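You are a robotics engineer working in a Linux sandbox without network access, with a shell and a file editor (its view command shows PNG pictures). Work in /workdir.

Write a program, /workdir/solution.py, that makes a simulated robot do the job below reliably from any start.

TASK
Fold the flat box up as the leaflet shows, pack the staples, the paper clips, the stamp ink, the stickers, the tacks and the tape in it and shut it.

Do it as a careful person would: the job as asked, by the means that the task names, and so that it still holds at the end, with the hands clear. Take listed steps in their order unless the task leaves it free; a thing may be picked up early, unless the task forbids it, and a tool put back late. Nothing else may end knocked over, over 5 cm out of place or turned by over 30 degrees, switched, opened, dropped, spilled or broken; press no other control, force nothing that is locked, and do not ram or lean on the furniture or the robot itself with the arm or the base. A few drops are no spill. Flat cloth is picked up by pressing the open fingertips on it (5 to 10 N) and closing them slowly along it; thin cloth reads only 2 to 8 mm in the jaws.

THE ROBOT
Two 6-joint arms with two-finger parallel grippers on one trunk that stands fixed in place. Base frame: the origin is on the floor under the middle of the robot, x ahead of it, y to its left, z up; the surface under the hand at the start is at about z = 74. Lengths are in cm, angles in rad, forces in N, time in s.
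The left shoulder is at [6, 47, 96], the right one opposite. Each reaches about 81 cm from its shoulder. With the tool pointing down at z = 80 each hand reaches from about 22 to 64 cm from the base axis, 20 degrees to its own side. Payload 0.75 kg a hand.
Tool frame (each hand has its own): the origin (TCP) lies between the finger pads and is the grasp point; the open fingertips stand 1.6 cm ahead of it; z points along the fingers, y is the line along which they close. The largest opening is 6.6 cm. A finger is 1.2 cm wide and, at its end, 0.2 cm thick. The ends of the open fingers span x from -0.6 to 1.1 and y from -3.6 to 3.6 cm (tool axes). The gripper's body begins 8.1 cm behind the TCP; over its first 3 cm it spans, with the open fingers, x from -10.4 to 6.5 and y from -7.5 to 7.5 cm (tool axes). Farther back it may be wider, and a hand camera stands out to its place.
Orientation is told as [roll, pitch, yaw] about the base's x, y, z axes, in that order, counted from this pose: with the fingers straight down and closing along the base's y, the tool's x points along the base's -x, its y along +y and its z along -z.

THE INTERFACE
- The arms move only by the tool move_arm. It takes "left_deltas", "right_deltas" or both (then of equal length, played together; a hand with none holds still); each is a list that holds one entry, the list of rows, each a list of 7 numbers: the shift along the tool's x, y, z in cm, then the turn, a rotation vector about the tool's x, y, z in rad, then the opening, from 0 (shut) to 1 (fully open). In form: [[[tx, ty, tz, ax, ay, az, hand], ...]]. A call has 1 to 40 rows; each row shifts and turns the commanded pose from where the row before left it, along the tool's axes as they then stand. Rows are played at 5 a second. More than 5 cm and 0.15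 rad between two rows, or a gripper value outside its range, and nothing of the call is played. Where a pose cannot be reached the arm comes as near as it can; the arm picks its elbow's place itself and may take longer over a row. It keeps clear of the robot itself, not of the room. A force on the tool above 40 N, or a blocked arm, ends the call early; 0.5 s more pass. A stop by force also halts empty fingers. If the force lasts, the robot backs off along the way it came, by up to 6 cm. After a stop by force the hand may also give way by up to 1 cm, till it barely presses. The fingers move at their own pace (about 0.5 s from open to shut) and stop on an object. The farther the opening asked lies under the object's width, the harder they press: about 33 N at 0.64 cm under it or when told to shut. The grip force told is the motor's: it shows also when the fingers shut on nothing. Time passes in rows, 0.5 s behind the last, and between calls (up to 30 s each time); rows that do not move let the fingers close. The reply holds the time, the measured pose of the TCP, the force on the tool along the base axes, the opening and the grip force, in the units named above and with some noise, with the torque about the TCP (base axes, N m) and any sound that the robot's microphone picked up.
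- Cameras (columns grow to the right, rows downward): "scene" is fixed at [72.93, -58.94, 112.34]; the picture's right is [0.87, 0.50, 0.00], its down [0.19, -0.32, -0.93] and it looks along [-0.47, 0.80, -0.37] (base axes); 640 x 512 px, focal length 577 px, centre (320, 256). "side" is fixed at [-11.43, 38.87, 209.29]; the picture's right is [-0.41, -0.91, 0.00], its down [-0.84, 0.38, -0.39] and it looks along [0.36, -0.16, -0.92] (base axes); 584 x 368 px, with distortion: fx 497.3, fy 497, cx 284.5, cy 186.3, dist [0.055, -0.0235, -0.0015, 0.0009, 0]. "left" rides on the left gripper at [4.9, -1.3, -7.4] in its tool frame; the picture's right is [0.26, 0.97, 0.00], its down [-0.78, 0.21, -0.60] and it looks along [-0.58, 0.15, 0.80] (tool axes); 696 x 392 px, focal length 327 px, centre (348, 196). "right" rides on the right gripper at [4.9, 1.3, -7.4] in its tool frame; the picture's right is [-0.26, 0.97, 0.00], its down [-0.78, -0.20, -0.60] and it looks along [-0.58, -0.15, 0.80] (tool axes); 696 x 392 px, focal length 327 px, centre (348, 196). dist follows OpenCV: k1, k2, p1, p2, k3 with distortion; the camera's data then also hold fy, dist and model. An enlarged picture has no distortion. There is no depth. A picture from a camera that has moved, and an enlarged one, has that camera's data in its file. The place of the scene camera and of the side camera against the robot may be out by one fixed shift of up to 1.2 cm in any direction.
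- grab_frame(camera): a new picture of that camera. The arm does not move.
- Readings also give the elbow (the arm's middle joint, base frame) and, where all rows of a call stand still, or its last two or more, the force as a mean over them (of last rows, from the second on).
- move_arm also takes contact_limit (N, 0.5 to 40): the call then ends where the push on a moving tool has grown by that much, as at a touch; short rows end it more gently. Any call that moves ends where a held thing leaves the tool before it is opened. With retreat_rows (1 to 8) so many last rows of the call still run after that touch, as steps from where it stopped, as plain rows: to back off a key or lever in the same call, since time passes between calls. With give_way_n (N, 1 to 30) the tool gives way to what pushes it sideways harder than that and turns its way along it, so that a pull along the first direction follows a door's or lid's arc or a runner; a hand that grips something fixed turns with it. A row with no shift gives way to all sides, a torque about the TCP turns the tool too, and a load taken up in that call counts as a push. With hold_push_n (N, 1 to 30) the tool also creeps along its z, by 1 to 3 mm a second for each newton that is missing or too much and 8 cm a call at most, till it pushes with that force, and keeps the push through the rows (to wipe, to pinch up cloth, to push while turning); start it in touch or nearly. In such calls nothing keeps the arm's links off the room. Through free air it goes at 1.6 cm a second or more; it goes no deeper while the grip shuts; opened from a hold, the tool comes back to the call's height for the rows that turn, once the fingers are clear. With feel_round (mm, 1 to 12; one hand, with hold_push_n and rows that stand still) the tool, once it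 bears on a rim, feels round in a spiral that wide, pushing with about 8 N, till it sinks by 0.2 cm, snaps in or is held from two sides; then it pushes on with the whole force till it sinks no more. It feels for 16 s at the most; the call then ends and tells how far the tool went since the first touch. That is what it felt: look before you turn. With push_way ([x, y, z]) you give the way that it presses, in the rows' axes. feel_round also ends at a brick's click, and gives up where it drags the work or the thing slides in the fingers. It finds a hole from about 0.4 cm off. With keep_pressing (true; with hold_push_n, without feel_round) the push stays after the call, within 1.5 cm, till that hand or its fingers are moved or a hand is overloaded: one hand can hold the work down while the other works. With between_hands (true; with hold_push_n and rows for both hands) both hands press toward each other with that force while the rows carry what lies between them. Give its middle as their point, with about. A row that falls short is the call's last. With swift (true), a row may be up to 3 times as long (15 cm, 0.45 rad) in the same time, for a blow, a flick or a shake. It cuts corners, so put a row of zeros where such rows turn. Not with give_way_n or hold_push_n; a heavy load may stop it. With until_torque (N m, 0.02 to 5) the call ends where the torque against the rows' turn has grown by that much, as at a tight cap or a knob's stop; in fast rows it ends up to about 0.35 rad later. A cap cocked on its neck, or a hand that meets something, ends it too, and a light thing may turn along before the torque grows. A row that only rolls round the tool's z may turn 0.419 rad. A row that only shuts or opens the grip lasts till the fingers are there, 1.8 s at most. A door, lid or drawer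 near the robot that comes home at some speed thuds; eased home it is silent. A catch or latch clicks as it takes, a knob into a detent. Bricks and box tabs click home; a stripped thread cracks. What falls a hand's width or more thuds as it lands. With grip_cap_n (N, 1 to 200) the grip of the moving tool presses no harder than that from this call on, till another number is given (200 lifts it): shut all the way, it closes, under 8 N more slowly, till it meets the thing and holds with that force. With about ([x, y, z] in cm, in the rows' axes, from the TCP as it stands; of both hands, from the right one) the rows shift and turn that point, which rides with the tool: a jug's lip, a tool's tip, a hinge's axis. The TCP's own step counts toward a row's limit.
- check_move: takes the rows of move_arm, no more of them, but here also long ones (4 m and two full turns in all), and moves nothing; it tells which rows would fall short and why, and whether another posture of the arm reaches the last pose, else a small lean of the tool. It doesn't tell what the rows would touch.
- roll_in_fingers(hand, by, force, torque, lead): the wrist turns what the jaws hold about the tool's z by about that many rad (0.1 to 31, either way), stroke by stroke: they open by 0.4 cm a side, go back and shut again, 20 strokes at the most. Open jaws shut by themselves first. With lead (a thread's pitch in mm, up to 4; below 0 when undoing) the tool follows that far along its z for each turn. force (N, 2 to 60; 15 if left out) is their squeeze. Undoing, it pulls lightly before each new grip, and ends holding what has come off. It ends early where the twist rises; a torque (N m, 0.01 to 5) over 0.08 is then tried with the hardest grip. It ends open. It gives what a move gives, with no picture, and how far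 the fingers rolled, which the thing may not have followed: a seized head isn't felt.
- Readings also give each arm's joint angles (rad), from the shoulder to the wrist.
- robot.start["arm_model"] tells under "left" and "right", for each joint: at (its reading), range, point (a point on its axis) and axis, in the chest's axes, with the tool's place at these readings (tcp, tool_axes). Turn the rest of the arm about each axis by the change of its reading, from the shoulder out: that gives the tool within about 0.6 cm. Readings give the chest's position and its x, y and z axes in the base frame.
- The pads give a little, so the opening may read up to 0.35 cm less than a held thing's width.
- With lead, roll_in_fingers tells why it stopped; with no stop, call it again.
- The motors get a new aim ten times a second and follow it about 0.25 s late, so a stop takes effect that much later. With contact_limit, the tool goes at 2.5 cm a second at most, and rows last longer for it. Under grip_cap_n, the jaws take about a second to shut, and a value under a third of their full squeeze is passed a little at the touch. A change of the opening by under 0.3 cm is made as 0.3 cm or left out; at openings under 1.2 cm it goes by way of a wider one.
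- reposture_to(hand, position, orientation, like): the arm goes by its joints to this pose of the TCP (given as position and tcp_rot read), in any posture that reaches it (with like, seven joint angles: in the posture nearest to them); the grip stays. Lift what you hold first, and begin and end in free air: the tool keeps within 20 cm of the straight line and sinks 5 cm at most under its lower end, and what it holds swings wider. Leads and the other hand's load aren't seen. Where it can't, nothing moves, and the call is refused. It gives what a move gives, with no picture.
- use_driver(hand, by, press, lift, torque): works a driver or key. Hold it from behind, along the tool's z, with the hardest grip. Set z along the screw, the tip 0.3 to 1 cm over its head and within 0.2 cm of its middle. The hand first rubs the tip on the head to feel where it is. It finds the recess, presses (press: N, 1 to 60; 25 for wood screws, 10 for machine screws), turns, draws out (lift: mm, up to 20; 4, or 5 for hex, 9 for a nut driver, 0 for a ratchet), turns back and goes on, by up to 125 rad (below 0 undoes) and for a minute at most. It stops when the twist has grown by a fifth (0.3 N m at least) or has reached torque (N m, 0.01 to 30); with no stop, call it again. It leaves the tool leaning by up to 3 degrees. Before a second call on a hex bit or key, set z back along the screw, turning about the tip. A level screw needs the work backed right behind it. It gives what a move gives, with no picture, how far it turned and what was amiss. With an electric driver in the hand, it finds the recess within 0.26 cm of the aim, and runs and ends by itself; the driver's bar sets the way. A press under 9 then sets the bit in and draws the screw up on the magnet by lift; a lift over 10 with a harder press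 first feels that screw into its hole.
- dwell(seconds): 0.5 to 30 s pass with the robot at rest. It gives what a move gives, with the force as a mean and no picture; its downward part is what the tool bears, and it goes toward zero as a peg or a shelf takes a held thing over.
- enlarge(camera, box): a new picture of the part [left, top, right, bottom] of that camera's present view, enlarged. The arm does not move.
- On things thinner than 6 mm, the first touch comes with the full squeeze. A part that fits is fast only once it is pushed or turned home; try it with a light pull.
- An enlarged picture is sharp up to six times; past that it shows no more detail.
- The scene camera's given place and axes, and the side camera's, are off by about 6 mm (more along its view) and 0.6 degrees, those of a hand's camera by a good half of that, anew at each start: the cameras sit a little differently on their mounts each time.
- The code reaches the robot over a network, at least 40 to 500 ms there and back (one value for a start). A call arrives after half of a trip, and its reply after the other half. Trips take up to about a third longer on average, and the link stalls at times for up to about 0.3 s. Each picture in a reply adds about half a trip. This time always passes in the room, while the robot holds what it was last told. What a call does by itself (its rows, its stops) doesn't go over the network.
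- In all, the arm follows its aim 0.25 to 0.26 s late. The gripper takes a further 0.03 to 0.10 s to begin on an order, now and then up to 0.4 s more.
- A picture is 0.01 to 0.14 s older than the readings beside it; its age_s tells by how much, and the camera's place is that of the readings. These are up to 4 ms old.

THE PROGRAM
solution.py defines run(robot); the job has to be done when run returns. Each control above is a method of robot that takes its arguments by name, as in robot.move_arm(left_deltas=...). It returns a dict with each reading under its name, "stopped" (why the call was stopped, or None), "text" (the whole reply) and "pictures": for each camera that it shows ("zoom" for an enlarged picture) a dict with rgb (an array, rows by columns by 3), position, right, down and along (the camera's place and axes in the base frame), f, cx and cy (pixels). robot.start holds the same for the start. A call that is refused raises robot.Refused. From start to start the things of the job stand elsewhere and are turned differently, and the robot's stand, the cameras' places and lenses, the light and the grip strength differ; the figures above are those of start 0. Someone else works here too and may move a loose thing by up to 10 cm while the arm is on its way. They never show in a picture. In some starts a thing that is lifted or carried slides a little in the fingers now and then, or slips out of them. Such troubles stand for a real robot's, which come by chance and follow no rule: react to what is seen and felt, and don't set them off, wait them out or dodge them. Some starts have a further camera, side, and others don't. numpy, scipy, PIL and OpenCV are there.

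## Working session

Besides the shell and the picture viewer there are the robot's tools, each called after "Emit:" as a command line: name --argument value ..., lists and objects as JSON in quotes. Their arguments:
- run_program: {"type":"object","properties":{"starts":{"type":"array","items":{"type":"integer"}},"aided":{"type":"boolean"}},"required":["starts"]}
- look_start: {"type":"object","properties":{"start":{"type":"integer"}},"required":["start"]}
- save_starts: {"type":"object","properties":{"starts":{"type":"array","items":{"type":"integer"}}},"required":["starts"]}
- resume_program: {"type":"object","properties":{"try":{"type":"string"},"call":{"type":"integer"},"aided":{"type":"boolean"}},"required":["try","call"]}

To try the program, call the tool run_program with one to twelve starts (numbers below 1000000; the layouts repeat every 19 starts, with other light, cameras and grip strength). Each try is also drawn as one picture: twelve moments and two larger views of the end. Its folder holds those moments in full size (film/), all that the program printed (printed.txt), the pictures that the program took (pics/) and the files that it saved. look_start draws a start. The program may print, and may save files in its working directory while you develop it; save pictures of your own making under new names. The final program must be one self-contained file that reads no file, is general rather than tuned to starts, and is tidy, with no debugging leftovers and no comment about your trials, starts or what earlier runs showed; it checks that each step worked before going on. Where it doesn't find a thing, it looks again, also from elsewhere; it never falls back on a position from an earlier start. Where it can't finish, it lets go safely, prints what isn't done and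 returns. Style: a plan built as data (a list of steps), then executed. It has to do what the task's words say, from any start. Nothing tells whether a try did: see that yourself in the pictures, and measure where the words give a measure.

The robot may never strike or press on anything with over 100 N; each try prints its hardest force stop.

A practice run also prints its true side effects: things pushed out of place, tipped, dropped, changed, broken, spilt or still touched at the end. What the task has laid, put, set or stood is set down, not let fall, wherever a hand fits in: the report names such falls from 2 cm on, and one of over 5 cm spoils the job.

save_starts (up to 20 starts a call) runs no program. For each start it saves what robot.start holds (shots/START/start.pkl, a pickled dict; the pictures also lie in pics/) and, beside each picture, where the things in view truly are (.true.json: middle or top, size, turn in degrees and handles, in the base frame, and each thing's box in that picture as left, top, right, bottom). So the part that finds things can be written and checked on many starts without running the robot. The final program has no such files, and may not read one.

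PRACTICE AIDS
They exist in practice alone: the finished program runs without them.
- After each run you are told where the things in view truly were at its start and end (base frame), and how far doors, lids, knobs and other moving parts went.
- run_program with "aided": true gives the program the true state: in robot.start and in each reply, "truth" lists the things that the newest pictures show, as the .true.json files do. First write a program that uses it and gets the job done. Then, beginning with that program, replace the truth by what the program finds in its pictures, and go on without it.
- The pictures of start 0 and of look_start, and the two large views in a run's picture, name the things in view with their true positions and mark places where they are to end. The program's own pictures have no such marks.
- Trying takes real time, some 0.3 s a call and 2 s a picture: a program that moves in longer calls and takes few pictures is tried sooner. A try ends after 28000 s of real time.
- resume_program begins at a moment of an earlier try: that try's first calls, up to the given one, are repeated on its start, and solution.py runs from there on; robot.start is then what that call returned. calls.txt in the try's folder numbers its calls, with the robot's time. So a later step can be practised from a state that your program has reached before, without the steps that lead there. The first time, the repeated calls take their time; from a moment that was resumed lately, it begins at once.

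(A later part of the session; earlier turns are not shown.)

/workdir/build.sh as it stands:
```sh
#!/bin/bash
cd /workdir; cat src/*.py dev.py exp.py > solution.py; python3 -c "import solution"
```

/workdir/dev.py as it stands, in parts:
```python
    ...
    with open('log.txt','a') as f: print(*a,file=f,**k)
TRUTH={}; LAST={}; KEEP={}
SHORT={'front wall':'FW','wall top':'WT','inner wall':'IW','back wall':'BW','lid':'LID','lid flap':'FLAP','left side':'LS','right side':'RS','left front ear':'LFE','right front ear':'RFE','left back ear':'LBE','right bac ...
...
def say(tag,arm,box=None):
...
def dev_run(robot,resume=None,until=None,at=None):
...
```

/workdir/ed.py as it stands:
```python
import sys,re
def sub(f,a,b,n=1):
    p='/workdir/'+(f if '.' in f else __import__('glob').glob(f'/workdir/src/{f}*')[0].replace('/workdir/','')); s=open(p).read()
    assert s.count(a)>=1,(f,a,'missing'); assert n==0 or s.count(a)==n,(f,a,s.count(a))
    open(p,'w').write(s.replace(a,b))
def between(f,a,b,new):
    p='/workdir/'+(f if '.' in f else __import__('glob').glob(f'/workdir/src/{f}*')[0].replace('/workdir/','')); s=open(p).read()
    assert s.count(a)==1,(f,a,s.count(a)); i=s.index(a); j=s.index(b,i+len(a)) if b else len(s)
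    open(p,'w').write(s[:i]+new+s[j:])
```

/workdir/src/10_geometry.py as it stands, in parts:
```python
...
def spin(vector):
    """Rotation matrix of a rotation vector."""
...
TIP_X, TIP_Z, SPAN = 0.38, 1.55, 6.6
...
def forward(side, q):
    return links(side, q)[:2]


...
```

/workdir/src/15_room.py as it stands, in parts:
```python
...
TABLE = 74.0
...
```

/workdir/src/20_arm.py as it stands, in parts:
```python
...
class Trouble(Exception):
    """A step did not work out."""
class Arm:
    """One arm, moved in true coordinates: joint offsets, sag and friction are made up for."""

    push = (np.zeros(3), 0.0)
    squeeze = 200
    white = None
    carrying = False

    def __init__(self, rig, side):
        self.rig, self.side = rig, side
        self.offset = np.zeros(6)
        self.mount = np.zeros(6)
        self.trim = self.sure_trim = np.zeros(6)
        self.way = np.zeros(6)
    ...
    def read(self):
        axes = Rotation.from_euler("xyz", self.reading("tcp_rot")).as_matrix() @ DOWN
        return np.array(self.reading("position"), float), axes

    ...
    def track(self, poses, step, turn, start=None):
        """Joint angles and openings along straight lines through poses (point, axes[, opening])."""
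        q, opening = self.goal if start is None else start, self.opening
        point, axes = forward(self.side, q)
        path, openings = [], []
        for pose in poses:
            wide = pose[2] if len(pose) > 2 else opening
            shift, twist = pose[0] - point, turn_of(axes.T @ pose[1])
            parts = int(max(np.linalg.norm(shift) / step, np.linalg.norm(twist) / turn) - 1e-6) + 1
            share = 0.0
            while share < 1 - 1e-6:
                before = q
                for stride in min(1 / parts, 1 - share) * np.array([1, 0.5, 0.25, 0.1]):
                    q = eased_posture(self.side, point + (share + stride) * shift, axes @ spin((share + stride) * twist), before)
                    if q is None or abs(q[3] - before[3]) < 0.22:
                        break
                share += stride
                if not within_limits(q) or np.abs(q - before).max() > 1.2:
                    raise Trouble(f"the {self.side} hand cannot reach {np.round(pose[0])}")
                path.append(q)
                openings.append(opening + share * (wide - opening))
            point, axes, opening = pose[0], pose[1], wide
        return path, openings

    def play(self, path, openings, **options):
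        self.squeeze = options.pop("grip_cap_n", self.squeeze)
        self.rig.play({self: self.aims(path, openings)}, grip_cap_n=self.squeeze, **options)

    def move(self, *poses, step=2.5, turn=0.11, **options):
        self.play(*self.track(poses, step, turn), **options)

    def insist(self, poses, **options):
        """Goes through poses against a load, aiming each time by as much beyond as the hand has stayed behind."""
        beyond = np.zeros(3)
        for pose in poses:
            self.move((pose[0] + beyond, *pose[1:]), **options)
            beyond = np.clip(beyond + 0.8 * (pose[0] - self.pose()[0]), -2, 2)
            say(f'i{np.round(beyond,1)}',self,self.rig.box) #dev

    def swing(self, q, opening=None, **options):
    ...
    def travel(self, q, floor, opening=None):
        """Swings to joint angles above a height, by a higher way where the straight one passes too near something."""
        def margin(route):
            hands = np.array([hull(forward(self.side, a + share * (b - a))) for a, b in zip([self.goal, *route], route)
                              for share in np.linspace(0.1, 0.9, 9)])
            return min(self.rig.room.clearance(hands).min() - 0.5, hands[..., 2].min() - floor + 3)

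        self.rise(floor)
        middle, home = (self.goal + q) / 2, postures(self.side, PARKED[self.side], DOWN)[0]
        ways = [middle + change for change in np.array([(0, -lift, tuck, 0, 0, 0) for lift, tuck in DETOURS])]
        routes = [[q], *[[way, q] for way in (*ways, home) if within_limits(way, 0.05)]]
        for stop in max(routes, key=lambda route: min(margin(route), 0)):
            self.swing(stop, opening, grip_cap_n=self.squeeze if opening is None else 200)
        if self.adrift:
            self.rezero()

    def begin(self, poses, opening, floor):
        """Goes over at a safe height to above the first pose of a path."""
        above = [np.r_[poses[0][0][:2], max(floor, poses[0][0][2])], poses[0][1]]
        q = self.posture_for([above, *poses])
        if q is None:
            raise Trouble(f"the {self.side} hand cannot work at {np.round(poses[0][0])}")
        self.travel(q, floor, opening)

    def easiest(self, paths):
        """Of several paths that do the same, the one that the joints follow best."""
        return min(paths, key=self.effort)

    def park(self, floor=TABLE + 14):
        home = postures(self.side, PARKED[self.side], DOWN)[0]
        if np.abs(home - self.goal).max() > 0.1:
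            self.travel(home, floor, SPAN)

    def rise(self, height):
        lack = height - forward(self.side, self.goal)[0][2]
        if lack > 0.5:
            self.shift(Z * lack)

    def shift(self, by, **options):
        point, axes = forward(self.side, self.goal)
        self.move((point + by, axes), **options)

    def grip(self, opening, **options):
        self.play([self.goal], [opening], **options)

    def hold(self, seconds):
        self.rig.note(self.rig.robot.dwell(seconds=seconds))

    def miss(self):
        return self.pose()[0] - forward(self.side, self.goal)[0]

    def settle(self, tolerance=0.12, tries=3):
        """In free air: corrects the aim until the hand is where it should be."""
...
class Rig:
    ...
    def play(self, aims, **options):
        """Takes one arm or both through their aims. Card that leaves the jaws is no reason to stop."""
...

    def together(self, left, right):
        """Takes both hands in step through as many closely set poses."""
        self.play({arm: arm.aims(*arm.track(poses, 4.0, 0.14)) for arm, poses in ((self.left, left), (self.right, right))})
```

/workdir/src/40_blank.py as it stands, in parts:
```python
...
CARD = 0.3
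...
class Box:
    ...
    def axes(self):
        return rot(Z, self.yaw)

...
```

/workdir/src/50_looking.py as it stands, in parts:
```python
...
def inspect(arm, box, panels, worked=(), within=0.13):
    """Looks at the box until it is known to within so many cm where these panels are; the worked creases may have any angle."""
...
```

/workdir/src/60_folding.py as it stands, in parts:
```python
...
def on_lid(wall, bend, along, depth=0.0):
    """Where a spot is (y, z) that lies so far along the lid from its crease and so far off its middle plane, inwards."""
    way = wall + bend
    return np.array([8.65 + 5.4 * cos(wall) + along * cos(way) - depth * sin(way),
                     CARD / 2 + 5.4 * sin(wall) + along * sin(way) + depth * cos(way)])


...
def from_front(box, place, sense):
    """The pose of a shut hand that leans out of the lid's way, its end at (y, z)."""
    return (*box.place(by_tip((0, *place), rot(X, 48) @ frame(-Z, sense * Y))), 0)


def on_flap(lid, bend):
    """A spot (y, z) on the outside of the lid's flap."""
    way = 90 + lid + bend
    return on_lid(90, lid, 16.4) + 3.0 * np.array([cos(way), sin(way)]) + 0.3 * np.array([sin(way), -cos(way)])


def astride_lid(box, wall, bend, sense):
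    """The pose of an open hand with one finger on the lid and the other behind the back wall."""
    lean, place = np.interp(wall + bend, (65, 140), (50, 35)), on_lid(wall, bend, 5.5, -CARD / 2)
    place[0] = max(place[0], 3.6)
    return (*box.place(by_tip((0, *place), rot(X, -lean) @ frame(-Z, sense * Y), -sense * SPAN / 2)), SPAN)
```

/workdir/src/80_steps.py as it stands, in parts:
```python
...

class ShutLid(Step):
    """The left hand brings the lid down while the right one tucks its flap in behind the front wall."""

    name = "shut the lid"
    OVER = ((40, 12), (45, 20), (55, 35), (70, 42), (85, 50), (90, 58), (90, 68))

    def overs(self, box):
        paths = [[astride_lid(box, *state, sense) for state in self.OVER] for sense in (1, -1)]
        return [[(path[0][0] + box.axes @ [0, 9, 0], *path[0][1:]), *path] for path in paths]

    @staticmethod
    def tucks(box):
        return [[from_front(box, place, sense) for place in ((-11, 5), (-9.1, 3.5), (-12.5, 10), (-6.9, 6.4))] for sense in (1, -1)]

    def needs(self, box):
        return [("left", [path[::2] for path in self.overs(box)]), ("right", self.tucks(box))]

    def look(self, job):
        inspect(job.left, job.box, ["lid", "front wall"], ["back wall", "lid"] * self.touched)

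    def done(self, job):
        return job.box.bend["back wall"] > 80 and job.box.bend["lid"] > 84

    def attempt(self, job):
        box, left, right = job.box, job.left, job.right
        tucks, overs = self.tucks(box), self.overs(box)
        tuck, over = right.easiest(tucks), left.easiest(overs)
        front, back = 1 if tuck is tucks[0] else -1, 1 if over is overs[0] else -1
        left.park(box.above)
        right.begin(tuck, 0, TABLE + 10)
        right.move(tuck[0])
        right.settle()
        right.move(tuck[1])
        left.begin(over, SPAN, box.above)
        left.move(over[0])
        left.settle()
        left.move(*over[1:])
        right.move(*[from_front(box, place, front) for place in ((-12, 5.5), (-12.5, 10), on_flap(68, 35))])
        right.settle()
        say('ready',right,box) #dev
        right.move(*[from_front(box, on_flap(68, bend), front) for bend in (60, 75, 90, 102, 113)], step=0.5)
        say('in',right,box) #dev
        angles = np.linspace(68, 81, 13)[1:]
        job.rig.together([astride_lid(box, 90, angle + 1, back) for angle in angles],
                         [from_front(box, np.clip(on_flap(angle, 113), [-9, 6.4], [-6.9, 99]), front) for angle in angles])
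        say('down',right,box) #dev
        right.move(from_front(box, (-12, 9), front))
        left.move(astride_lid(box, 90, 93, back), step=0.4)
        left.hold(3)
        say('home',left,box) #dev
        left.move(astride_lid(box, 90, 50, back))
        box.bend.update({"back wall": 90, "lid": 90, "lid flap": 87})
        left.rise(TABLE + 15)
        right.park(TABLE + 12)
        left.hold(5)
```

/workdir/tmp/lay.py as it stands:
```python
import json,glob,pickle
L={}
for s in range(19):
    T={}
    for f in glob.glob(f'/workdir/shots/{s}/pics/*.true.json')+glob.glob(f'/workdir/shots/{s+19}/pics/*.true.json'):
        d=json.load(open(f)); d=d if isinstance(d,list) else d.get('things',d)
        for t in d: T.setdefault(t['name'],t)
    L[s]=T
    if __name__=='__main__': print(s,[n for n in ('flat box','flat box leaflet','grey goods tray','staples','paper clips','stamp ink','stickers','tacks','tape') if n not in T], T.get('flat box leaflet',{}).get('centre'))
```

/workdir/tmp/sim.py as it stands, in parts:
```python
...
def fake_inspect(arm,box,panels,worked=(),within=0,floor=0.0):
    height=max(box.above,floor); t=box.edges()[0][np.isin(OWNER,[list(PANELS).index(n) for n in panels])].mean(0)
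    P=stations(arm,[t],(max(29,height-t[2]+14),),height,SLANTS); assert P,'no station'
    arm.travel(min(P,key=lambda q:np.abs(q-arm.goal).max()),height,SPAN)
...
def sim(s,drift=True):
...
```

View /workdir/tmp/m.png

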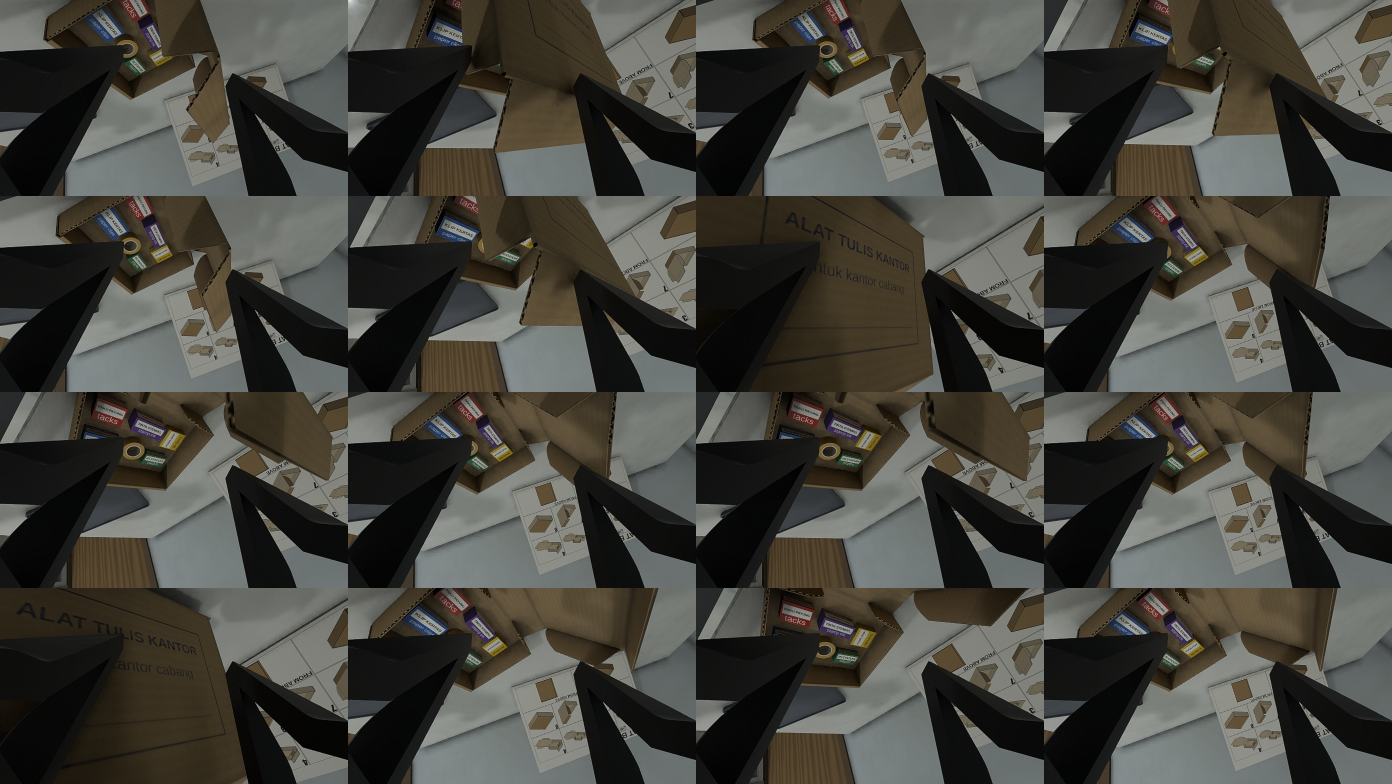

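```bash
cd /workdir && cp -r src src_bak6 && cat > e_.py <<'E'
from ed import *
sub('20','''        beyond = np.zeros(3)
        for pose in poses:
            self.move((pose[0] + beyond, *pose[1:]), **options)
            beyond = np.clip(beyond + 0.8 * (pose[0] - self.pose()[0]), -2, 2)
            say(f'i{np.round(beyond,1)}',self,self.rig.box) #dev
''','''        for pose in poses:
            self.move((pose[0] + self.beyond, *pose[1:]), **options)
            self.beyond = np.clip(self.beyond + 0.8 * (pose[0] - self.pose()[0]), -2, 2)
            if VERBOSE: say(f'{self.side[0]}{np.round(self.beyond,1)}',self,self.rig.box) #dev
''')
sub('20','''    squeeze = 200
''','''    beyond = np.zeros(3)
    squeeze = 200
''')
sub('20','''        self.rise(floor)
        middle, home''','''        self.rise(floor)
        self.beyond = Arm.beyond
        middle, home''')
between('20','''
    def together(self''','''zzzz''','') if False else None
s=open('src/20_arm.py').read(); i=s.index('\n    def together(self'); open('src/20_arm.py','w').write(s[:i]+'\n\n')
sub('60','''on_lid(wall, bend, 5.5, -CARD / 2)
    place[0] = max(place[0], 3.6)''','''on_lid(wall, bend, 5.75, -CARD / 2)
    place[0] = max(place[0], 3.4)''')
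s=open('src/80_steps.py').read(); i=s.index('class ShutLid(Step):')
s=s[:i]+'''class ShutLid(Step):
    """The left hand brings the lid down while the right one tucks its flap in behind the front wall."""

    name = "shut the lid"
    OVER = ((40, 12), (45, 20), (55, 35), (70, 42), (85, 50), (90, 58), (90, 64))
    DOWN = ((70, (-7.0, 8.0)), (74, (-7.0, 6.9)), (78, (-7.4, 6.5)))  # The lid's angle, and where the flap is then held.

    def overs(self, box):
        paths = [[astride_lid(box, *state, sense) for state in self.OVER] for sense in (1, -1)]
        return [[(path[0][0] + box.axes @ [0, 9, 0], *path[0][1:]), *path, (path[-1][0] - 1.5 * box.axes[:, 1], *path[-1][1:])] for path in paths]

    @staticmethod
    def tucks(box):
        return [[from_front(box, place, sense) for place in ((-11, 5), (-9.1, 3.5), (-12.5, 10), (-6.9, 6.4))] for sense in (1, -1)]

    def needs(self, box):
        return [("left", [path[::2] for path in self.overs(box)]), ("right", self.tucks(box))]

    def look(self, job):
        inspect(job.left, job.box, ["front wall", "back wall"], ["back wall", "lid", "lid flap"] * self.touched, 0.13 + 0.15 * self.touched)

    def done(self, job):
        return job.box.bend["back wall"] > 80 and job.box.bend["lid"] > 84

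    def attempt(self, job):
        box, left, right = job.box, job.left, job.right
        tucks, overs = self.tucks(box), self.overs(box)
        tuck, over = right.easiest(tucks), left.easiest(overs)
        front, back = 1 if tuck is tucks[0] else -1, 1 if over is overs[0] else -1
        job.rig.box=box #dev
        left.park(box.above)
        right.begin(tuck, 0, TABLE + 10)
        right.move(tuck[0])
        right.settle()
        right.move(tuck[1])
        left.begin(over, SPAN, box.above)
        left.move(over[0])
        left.settle()
        box.bend.update({"back wall": 50, "lid": 48})
        left.move(*over[1:])
        say('over',left,box) #dev
        right.move(from_front(box, (-13, 5.5), front))
        box.origin += box.axes[:, 1] * ((left.pose()[0] - over[-2][0]) @ box.axes[:, 1])
        left.insist([astride_lid(box, 90, 66, back)] * 2)
        right.move(*[from_front(box, place, front) for place in ((-13, 10.5), on_flap(66, 35))])
        right.settle()
        say('ready',right,box) #dev
        right.move(*[from_front(box, on_flap(66, bend), front) for bend in (60, 75, 90)], step=0.5)
        right.insist([from_front(box, on_flap(66, bend), front) for bend in (100, 108)], step=0.5)
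        for lid, place in self.DOWN:
            left.insist([astride_lid(box, 90, lid, back)], step=0.3)
            right.insist([from_front(box, place, front)], step=0.5)
        left.insist([astride_lid(box, 90, 82, back)] * 2, step=0.3)
        right.move(from_front(box, (-12, 9), front))
        left.insist([astride_lid(box, 90, lid, back) for lid in (88, 93, 95, 95)], step=0.3)
        left.hold(3)
        say('home',left,box) #dev
        left.move(astride_lid(box, 90, 70, back), astride_lid(box, 90, 45, back))
        right.park(TABLE + 12)
        left.hold(3)
        say('off',left,box) #dev
'''
open('src/80_steps.py','w').write(s)
s=open('dev.py').read()
if 'VERBOSE' not in s: open('dev.py','w').write(s.replace('TRUTH={};','VERBOSE=True; TRUTH={};'))
E
python3 e_.py && cat > exp.py <<'E'
def run(robot):
    dev_run(robot, resume=("114_start11",1009))
E
./build.sh && cat tmp/sim.py && tail -5 src/20_arm.py
```

```text
"""Kinematic dry run: no physics, perception replaced by belief."""
import sys; sys.path[:0]=['/workdir','/workdir/tmp']
import solution as S, pickle, time, traceback
from solution import *
from lay import L
OUT=[]
def quiet(*a,**k):
    s=' '.join(map(str,a)).strip()
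    if s.startswith(('slide','!!','FAIL')): OUT.append(s)
S.log=quiet; S.tell=lambda *a:''; S.say=lambda *a:None; S.report=lambda *a:None
class Fake:
    class Refused(Exception): pass
    def __init__(s):
        s.start=pickle.load(open('/workdir/shots/11/start.pkl','rb')); s.last=dict(s.start); s.t=0; s.n=0; s.worst={}; s.width=0.3
        s.q={k:np.delete(np.array(s.start[k+'_joint angles']),2) for k in HANDED}; s.o={k:6.6 for k in HANDED}; s.aim={}
    def reply(s,dt):
        s.t+=dt+0.25; s.n+=1; r=dict(s.last,t=s.t,stopped=None,text='')
        for k,q in s.q.items():
            p,A=forward(k,q); r[k+'_position']=p; r[k+'_tcp_rot']=Rotation.from_matrix(A@DOWN).as_euler('xyz'); r[k+'_joint angles']=np.insert(q,2,0); r[k+'_opening']=s.o[k]; r[k+'_contact_force']=[0,0,16]
        s.last=r; return r
    def move_arm(s,grip_cap_n=200,**a):
        rows={k:a[k+'_deltas'][0] for k in HANDED if k+'_deltas' in a}; n=len(next(iter(rows.values()))); assert 0<n<=40
        for k,R in rows.items():
            arm=s.job.rig.arms[k]
            for r in R: assert np.linalg.norm(r[:3])<=5 and np.linalg.norm(r[3:6])<=0.15 and 0<=r[6]<=1
            s.q[k]=arm.goal; o=R[-1][6]*6.6
            s.o[k]=o+0.9 if grip_cap_n<=10 else s.width if (grip_cap_n==20 and o==0) else max(o,0.8)
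        return s.reply(n*0.2+0.5)
    def dwell(s,seconds): return s.reply(seconds)
    def reposture_to(s,**a): return s.reply(0.7)
    def grab_frame(s,camera): return dict(s.reply(0.1),pictures=s.start['pictures'])
_rows=Arm.aims
def rows(arm,path,openings):
    F=arm.rig.robot; other=arm.rig.arms['left' if arm.side=='right' else 'right']
    def body(side,q,o):
        p,A,e,w=links(side,q); return np.r_[hull((p,A,o)),[w,(w+p)/2]]
    ob=body(other.side,other.goal,other.opening)
    for q,o in zip(path,openings):
        b=body(arm.side,q,o); c=arm.rig.room.clearance(b,tray=not isinstance(F.step,Pack)).min(); h=np.linalg.norm(b[:,None]-ob,axis=2).min()-2.5
        for key,v in (('room',c),('hands',h)):
            if v<0: F.worst[F.step.name,key]=min(F.worst.get((F.step.name,key),0),round(float(v),1))
    return _rows(arm,path,openings)
Arm.aims=rows
def fake_inspect(arm,box,panels,worked=(),within=0,floor=0.0):
    height=max(box.above,floor); t=box.edges()[0][np.isin(OWNER,[list(PANELS).index(n) for n in panels])].mean(0)
    P=stations(arm,[t],(max(29,height-t[2]+14),),height,SLANTS); assert P,'no station'
    arm.travel(min(P,key=lambda q:np.abs(q-arm.goal).max()),height,SPAN)
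S.inspect=fake_inspect
Good.sure=True
def fake_spot(self,job,view): job.rig.robot.width=job.goods[self.good].size[1]; return True
Pack.spot=fake_spot
_take=S.take
def take(arm,pose,width): arm.rig.robot.width=width; _take(arm,pose,width)
S.take=take
_put=S.put
def put(arm,pose,width,floor):
    _put(arm,pose,width,floor); job=arm.rig.robot.job; g=job.goods[arm.rig.robot.step.good]; OUT.append(f'{g.name[:5]}:{arm.side[0]}{np.round(g.place[:2]).astype(int)}')
S.put=put
_st=S.seat_tabs
def st(arm,*a): _st(arm,*a); arm.rig.clicks=2
S.seat_tabs=st
LEAF={14:(49.1,34.9,-5),17:(49.85,31,-3),7:(48.55,15.8,-2),16:(55.65,31,0),11:(60.65,33.3,-3),9:(50.7,33,0),13:(71.5,32.6,1)}
def make(s):
    F=Fake(); job=Job(F); F.job=job; T=L[s]; b=T['flat box']; job.box=box=Box(*b['centre'][:2],74,b['yaw']); room=job.room
    e=box.edges()[0]; room.leaflet=leaning_board(*LEAF.get(s,(e[:,0].max()+1,box.origin[1]+5,0)),30)
    job.goods={n:Good(n,[*T[n]['centre'][:2],74.4],T[n]['yaw'],GOODS[n][0]) for n in GOODS}
    room.tray=(np.mean([g.place for g in job.goods.values()],0)-Z*0.4,rot(Z,np.median([g.yaw for g in job.goods.values()])))
    corners=[room.tray[0]+room.tray[1][:,:2]@(TRAY_HALF*k) for k in product((1,-1),repeat=2)]+[room.leaflet[0]+k*20*room.leaflet[1][:,1]+12*X for k in (1,-1)]
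    room.table=ConvexHull(np.r_[corners,e][:,:2]).equations
    F.step=FindBlank(); job.left.park(); job.right.park()
    return F,job
def sim(s,drift=True):
    F,job=make(s); plan=make_plan()[2:]; job.matches=[1]; S.calibrate=lambda r,b,m,t:OUT.append(f"touches {len(t)}"); OUT.clear(); t0=time.process_time(); res='done'
    for i,step in enumerate(plan):
        F.step=step; n=len(OUT)
        try: trouble=carry_out(job,plan[i:])
        except Exception: res=traceback.format_exc()[-700:]; break
        if len(OUT)>n and not isinstance(step,Pack): OUT.insert(n,'\n   '+step.name+':')
        if trouble: res=f'FAILED {step.name}: {trouble}'; break
    return f"{s}: {res} t={F.t:.0f} cpu={time.process_time()-t0:.0f} "+' '.join(OUT).replace('slide ','').replace('margin ','m')+f"\n   worst {F.worst}"
if __name__=='__main__':
    np.set_printoptions(precision=0)
    from multiprocessing import Pool
    with Pool(2) as p:
        for r in p.imap(sim,[int(a) for a in sys.argv[1:]]): print(r[:1800],flush=True)
                for arm in self.arms.values() if self.last["stopped"] else aims:
                    arm.resync()
                raise Trouble(f"the {' or '.join(arm.side for arm in aims)} hand was stopped on its way")
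```

```bash
cd /workdir && python3 - <<'E'
s=open('tmp/sim.py').read()
s=s.replace("S.inspect=fake_inspect","""def fake_inspect2(arm,box,panels,worked=(),*a):
    fake_inspect(arm,box,panels,worked,*a)
    if 'back wall' in worked and 'lid flap' in worked: box.bend.update({'back wall':90,'lid':90,'lid flap':87})
S.inspect=fake_inspect2""")
open('tmp/sim.py','w').write(s)
E
timeout 500 python3 tmp/sim.py 11 | cut -c1-1500; (nohup python3 tmp/sim.py 0 1 2 3 4 5 6 7 8 9 10 12 13 14 15 16 17 18 > tmp/sim_all.txt 2>&1 &)
```

```text
11: done t=1130 cpu=12 
   feel how high the box lies: touches 6 
   turn in the right front ear: [43. 24. -3.] -> [38. 26. -4.] m0.3 -> 3.4 
   raise the front wall: [38. 26. -4.] -> [38. 22. -7.] m0.3 -> 2.7 
   roll the inner wall over the ears: [38. 22. -7.] -> [40. 20. -1.] m-1.5 -> 2.6 stapl:r[30 -1] stapl:l[46 15] paper:r[30 -1] paper:l[35 16] stamp:r[31 -1] stamp:l[40 22] stick:r[30 -1] stick:l[46 21] tacks:l[34 22] tape:r[30 -1] tape:l[40 16] 
   shut the lid: !! TROUBLE the left hand cannot reach [ 40.  25. 100.] !! TROUBLE the left hand cannot reach [ 40.  29. 100.]
   worst {}
```

```bash
cd /workdir && pkill -f tmp/sim.py; cat > e_.py <<'E'
from ed import *
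between('20','''    def rise(self, height):''','''    def grip(self''','''    def rise(self, height):
        """Goes straight up, and turns more upright on the way if the wrist needs that."""
        point, axes = forward(self.side, self.goal)
        if height - point[2] < 0.5:
            return
        ways = []
        for share in (0, 0.5, 1):
            with suppress(Trouble):
                ways = ways or self.track([(np.r_[point[:2], height], spin(share * np.cross(Z, axes[:, 2])) @ axes)], 2.5, 0.11)
        if not ways:
            raise Trouble(f"the {self.side} hand cannot rise from {np.round(point)}")
        self.play(*ways)

    def shift(self, by, **options):
        point, axes = forward(self.side, self.goal)
        self.move((point + by, axes), **options)

''')
sub('80','''        left.move(astride_lid(box, 90, 70, back), astride_lid(box, 90, 45, back))
''','''        left.move(astride_lid(box, 90, 70, back), *over[-3::-1])
''')
E
python3 e_.py && grep -n "def grip" -B8 src/20_arm.py | head -30 && ./build.sh && timeout 500 python3 tmp/sim.py 11 3 | cut -c1-1500; (nohup python3 tmp/sim.py 0 1 2 4 5 6 7 8 9 10 12 13 14 15 16 17 18 > tmp/sim_all.txt 2>&1 &)
```

```text
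195-        if not ways:
196-            raise Trouble(f"the {self.side} hand cannot rise from {np.round(point)}")
197-        self.play(*ways)
198-
199-    def shift(self, by, **options):
200-        point, axes = forward(self.side, self.goal)
201-        self.move((point + by, axes), **options)
202-
203:    def grip(self, opening, **options):
11: done t=1118 cpu=13 
   feel how high the box lies: touches 6 
   turn in the right front ear: [43. 24. -3.] -> [38. 26. -4.] m0.3 -> 3.4 
   raise the front wall: [38. 26. -4.] -> [38. 22. -7.] m0.3 -> 2.7 
   roll the inner wall over the ears: [38. 22. -7.] -> [40. 20. -1.] m-1.5 -> 2.6 stapl:r[30 -1] stapl:l[46 15] paper:r[30 -1] paper:l[35 16] stamp:r[31 -1] stamp:l[40 22] stick:r[30 -1] stick:l[46 21] tacks:l[34 22] tape:r[30 -1] tape:l[40 16]
   worst {}
3: done t=1221 cpu=18 
   feel how high the box lies: touches 6 
   raise the right side: [32. 21. -1.] -> [28. 17. -9.] m0.4 -> 2.9 
   raise the left side: [23. 18. -9.] -> [ 37.  46. -22.] m-5.3 -> -0.2 
   turn in the left front ear: [ 39.  45. -22.] -> [37. 44. -1.] m-0.2 -> 1.1 
   raise the front wall: [37. 44. -1.] -> [34. 23.  1.] m-inf -> 3.0 
   roll the inner wall over the ears: [34. 23.  1.] -> [32.  8. 21.] m-2.4 -> 1.5 
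   raise the left lid wing: [32.  9. 21.] -> [35. 33. -9.] m-5.3 -> 1.2 
   raise the lid flap: [38. 33. -9.] -> [34. 22. -2.] m-5.9 -> 4.0 stapl:r[27 -1] stapl:l[40 16] paper:r[28 -1] paper:l[29 17] stamp:r[28 -1] stamp:l[35 23] stick:r[29 -1] stick:l[40 22] tacks:r[27 -1] tacks:l[29 23] tape:r[29 -1] tape:l[35 17] 
   stand the back wall up with the lid: [34. 19. -2.] -> [36. 19.  9.] m-2.1 -> 1.4
   worst {('raise the right side', 'room'): -1.7, ('raise the right lid wing', 'room'): -1.1, ('raise the left side', 'room'): -0.6, ('turn in the right front ear', 'room'): -0.6}
```

Emit:
resume_program --try "114_start11" --call 1009 --aided true

```text
start 11: the program ran to its end; ended at 1979 s after 93 calls; force stops 0; side effects: none; picture: runs/115_start11/film.png
truly, at the start (base frame, cm): flat box middle [42.7, 23.6, 74.1], turned -3.0 degrees; staples middle [33.3, -20.1, 75.3], turned -22.0 degrees; flat box inside top [42.7, 23.8, 74.3], turned -3.0 degrees; paper clips middle [41.3, -23.9, 75.4], turned -29.0 degrees; stamp ink middle [36.6, -13.1, 75.7], turned -23.0 degrees; stickers middle [44.6, -16.8, 75.3], turned -27.0 degrees; tacks middle [39.9, -6.0, 75.4], turned -20.0 degrees; tape middle [47.9, -9.7, 75.3], turned -28.0 degrees; grey goods tray middle [40.6, -14.9, 74.6], turned -25.0 degrees; flat box left front ear middle [29.3, 13.0, 74.1], turned to -0.0 degrees (shut 90.0, open 0.0); flat box inner wall middle [41.8, 6.4, 74.1], turned to -0.0 degrees (shut 90.0, open 0.0); flat box wall top middle [41.9, 9.3, 74.1], turned to -0.0 degrees (shut 90.0, open 0.0); flat box front wall middle [42.1, 12.3, 74.1], turned to -0.0 degrees (shut 90.0, open 0.0); flat box left side middle [29.9, 24.3, 74.1], turned to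 0.0 degrees (shut 90.0, open 0.0); flat box right front ear middle [54.9, 11.7, 74.1], turned to -0.0 degrees (shut 90.0, open 0.0); flat box left back ear middle [30.5, 35.5, 74.1], turned to 0.0 degrees (shut 90.0, open 0.0)
truly, at the end (base frame, cm): flat box middle [38.0, 14.1, 74.1], turned -4.0 degrees; staples middle [42.9, 10.4, 75.2], turned -5.0 degrees; flat box inside top [38.0, 14.2, 74.3], turned -4.0 degrees; paper clips middle [31.9, 12.2, 75.3], turned -4.0 degrees; stamp ink middle [38.2, 17.5, 75.6], turned -6.0 degrees; stickers middle [44.2, 16.2, 75.2], turned 87.0 degrees; tacks middle [32.0, 17.9, 75.3], turned -4.0 degrees; tape middle [37.8, 11.9, 75.2], turned -74.0 degrees; flat box left back ear middle [31.4, 22.9, 76.8], turned to 89.5 degrees (shut 90.0, open 0.0); flat box back wall middle [38.7, 22.8, 76.8], turned to 87.7 degrees (shut 90.0, open 0.0); grey goods tray middle [40.6, -14.9, 74.6], turned -25.0 degrees; flat box right back ear middle [45.8, 21.9, 76.8], turned to 89.5 degrees (shut 90.0, open 0.0); flat box lid middle [38.1, 14.8, 79.2], turned to 94.0 degrees (shut 90.0, open 0.0); flat box left lid wing middle [28.6, 15.2, 77.1], turned to 96.9 degrees (shut 90.0, open 0.0); flat box left side middle [27.9, 14.8, 76.8], turned to 90.3 degrees (shut 90.0, open 0.0); flat box right lid wing middle [47.5, 13.8, 77.1], turned to 96.5 degrees (shut 90.0, open 0.0)
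truly, parts that move: flat box left front ear turns from 90 (shut) to 0 (open) degrees: -0 at the start, -0 to -0 on the way, -0 at the end; flat box inner wall turns from 90 (shut) to 0 (open) degrees: -0 at the start, -0 to 99 on the way, 97.9 at the end; flat box wall top turns from 90 (shut) to 0 (open) degrees: -0 at the start, -0 to 81.3 on the way, 81.3 at the end; flat box front wall turns from 90 (shut) to 0 (open) degrees: -0 at the start, -0 to 90.4 on the way, 89.5 at the end; flat box left side turns from 90 (shut) to 0 (open) degrees: 0 at the start, 0 to 91 on the way, 90.3 at the end; flat box right front ear turns from 90 (shut) to 0 (open) degrees: -0 at the start, -0 to 89.6 on the way, 89.6 at the end; flat box left back ear turns from 90 (shut) to 0 (open) degrees: 0 at the start, 0 to 90.1 on the way, 89.5 at the end; flat box lid flap turns from 90 (shut) to 0 (open) degrees: 61.7 at the start, 61.5 to 107.4 on the way, 85.8 at the end
```

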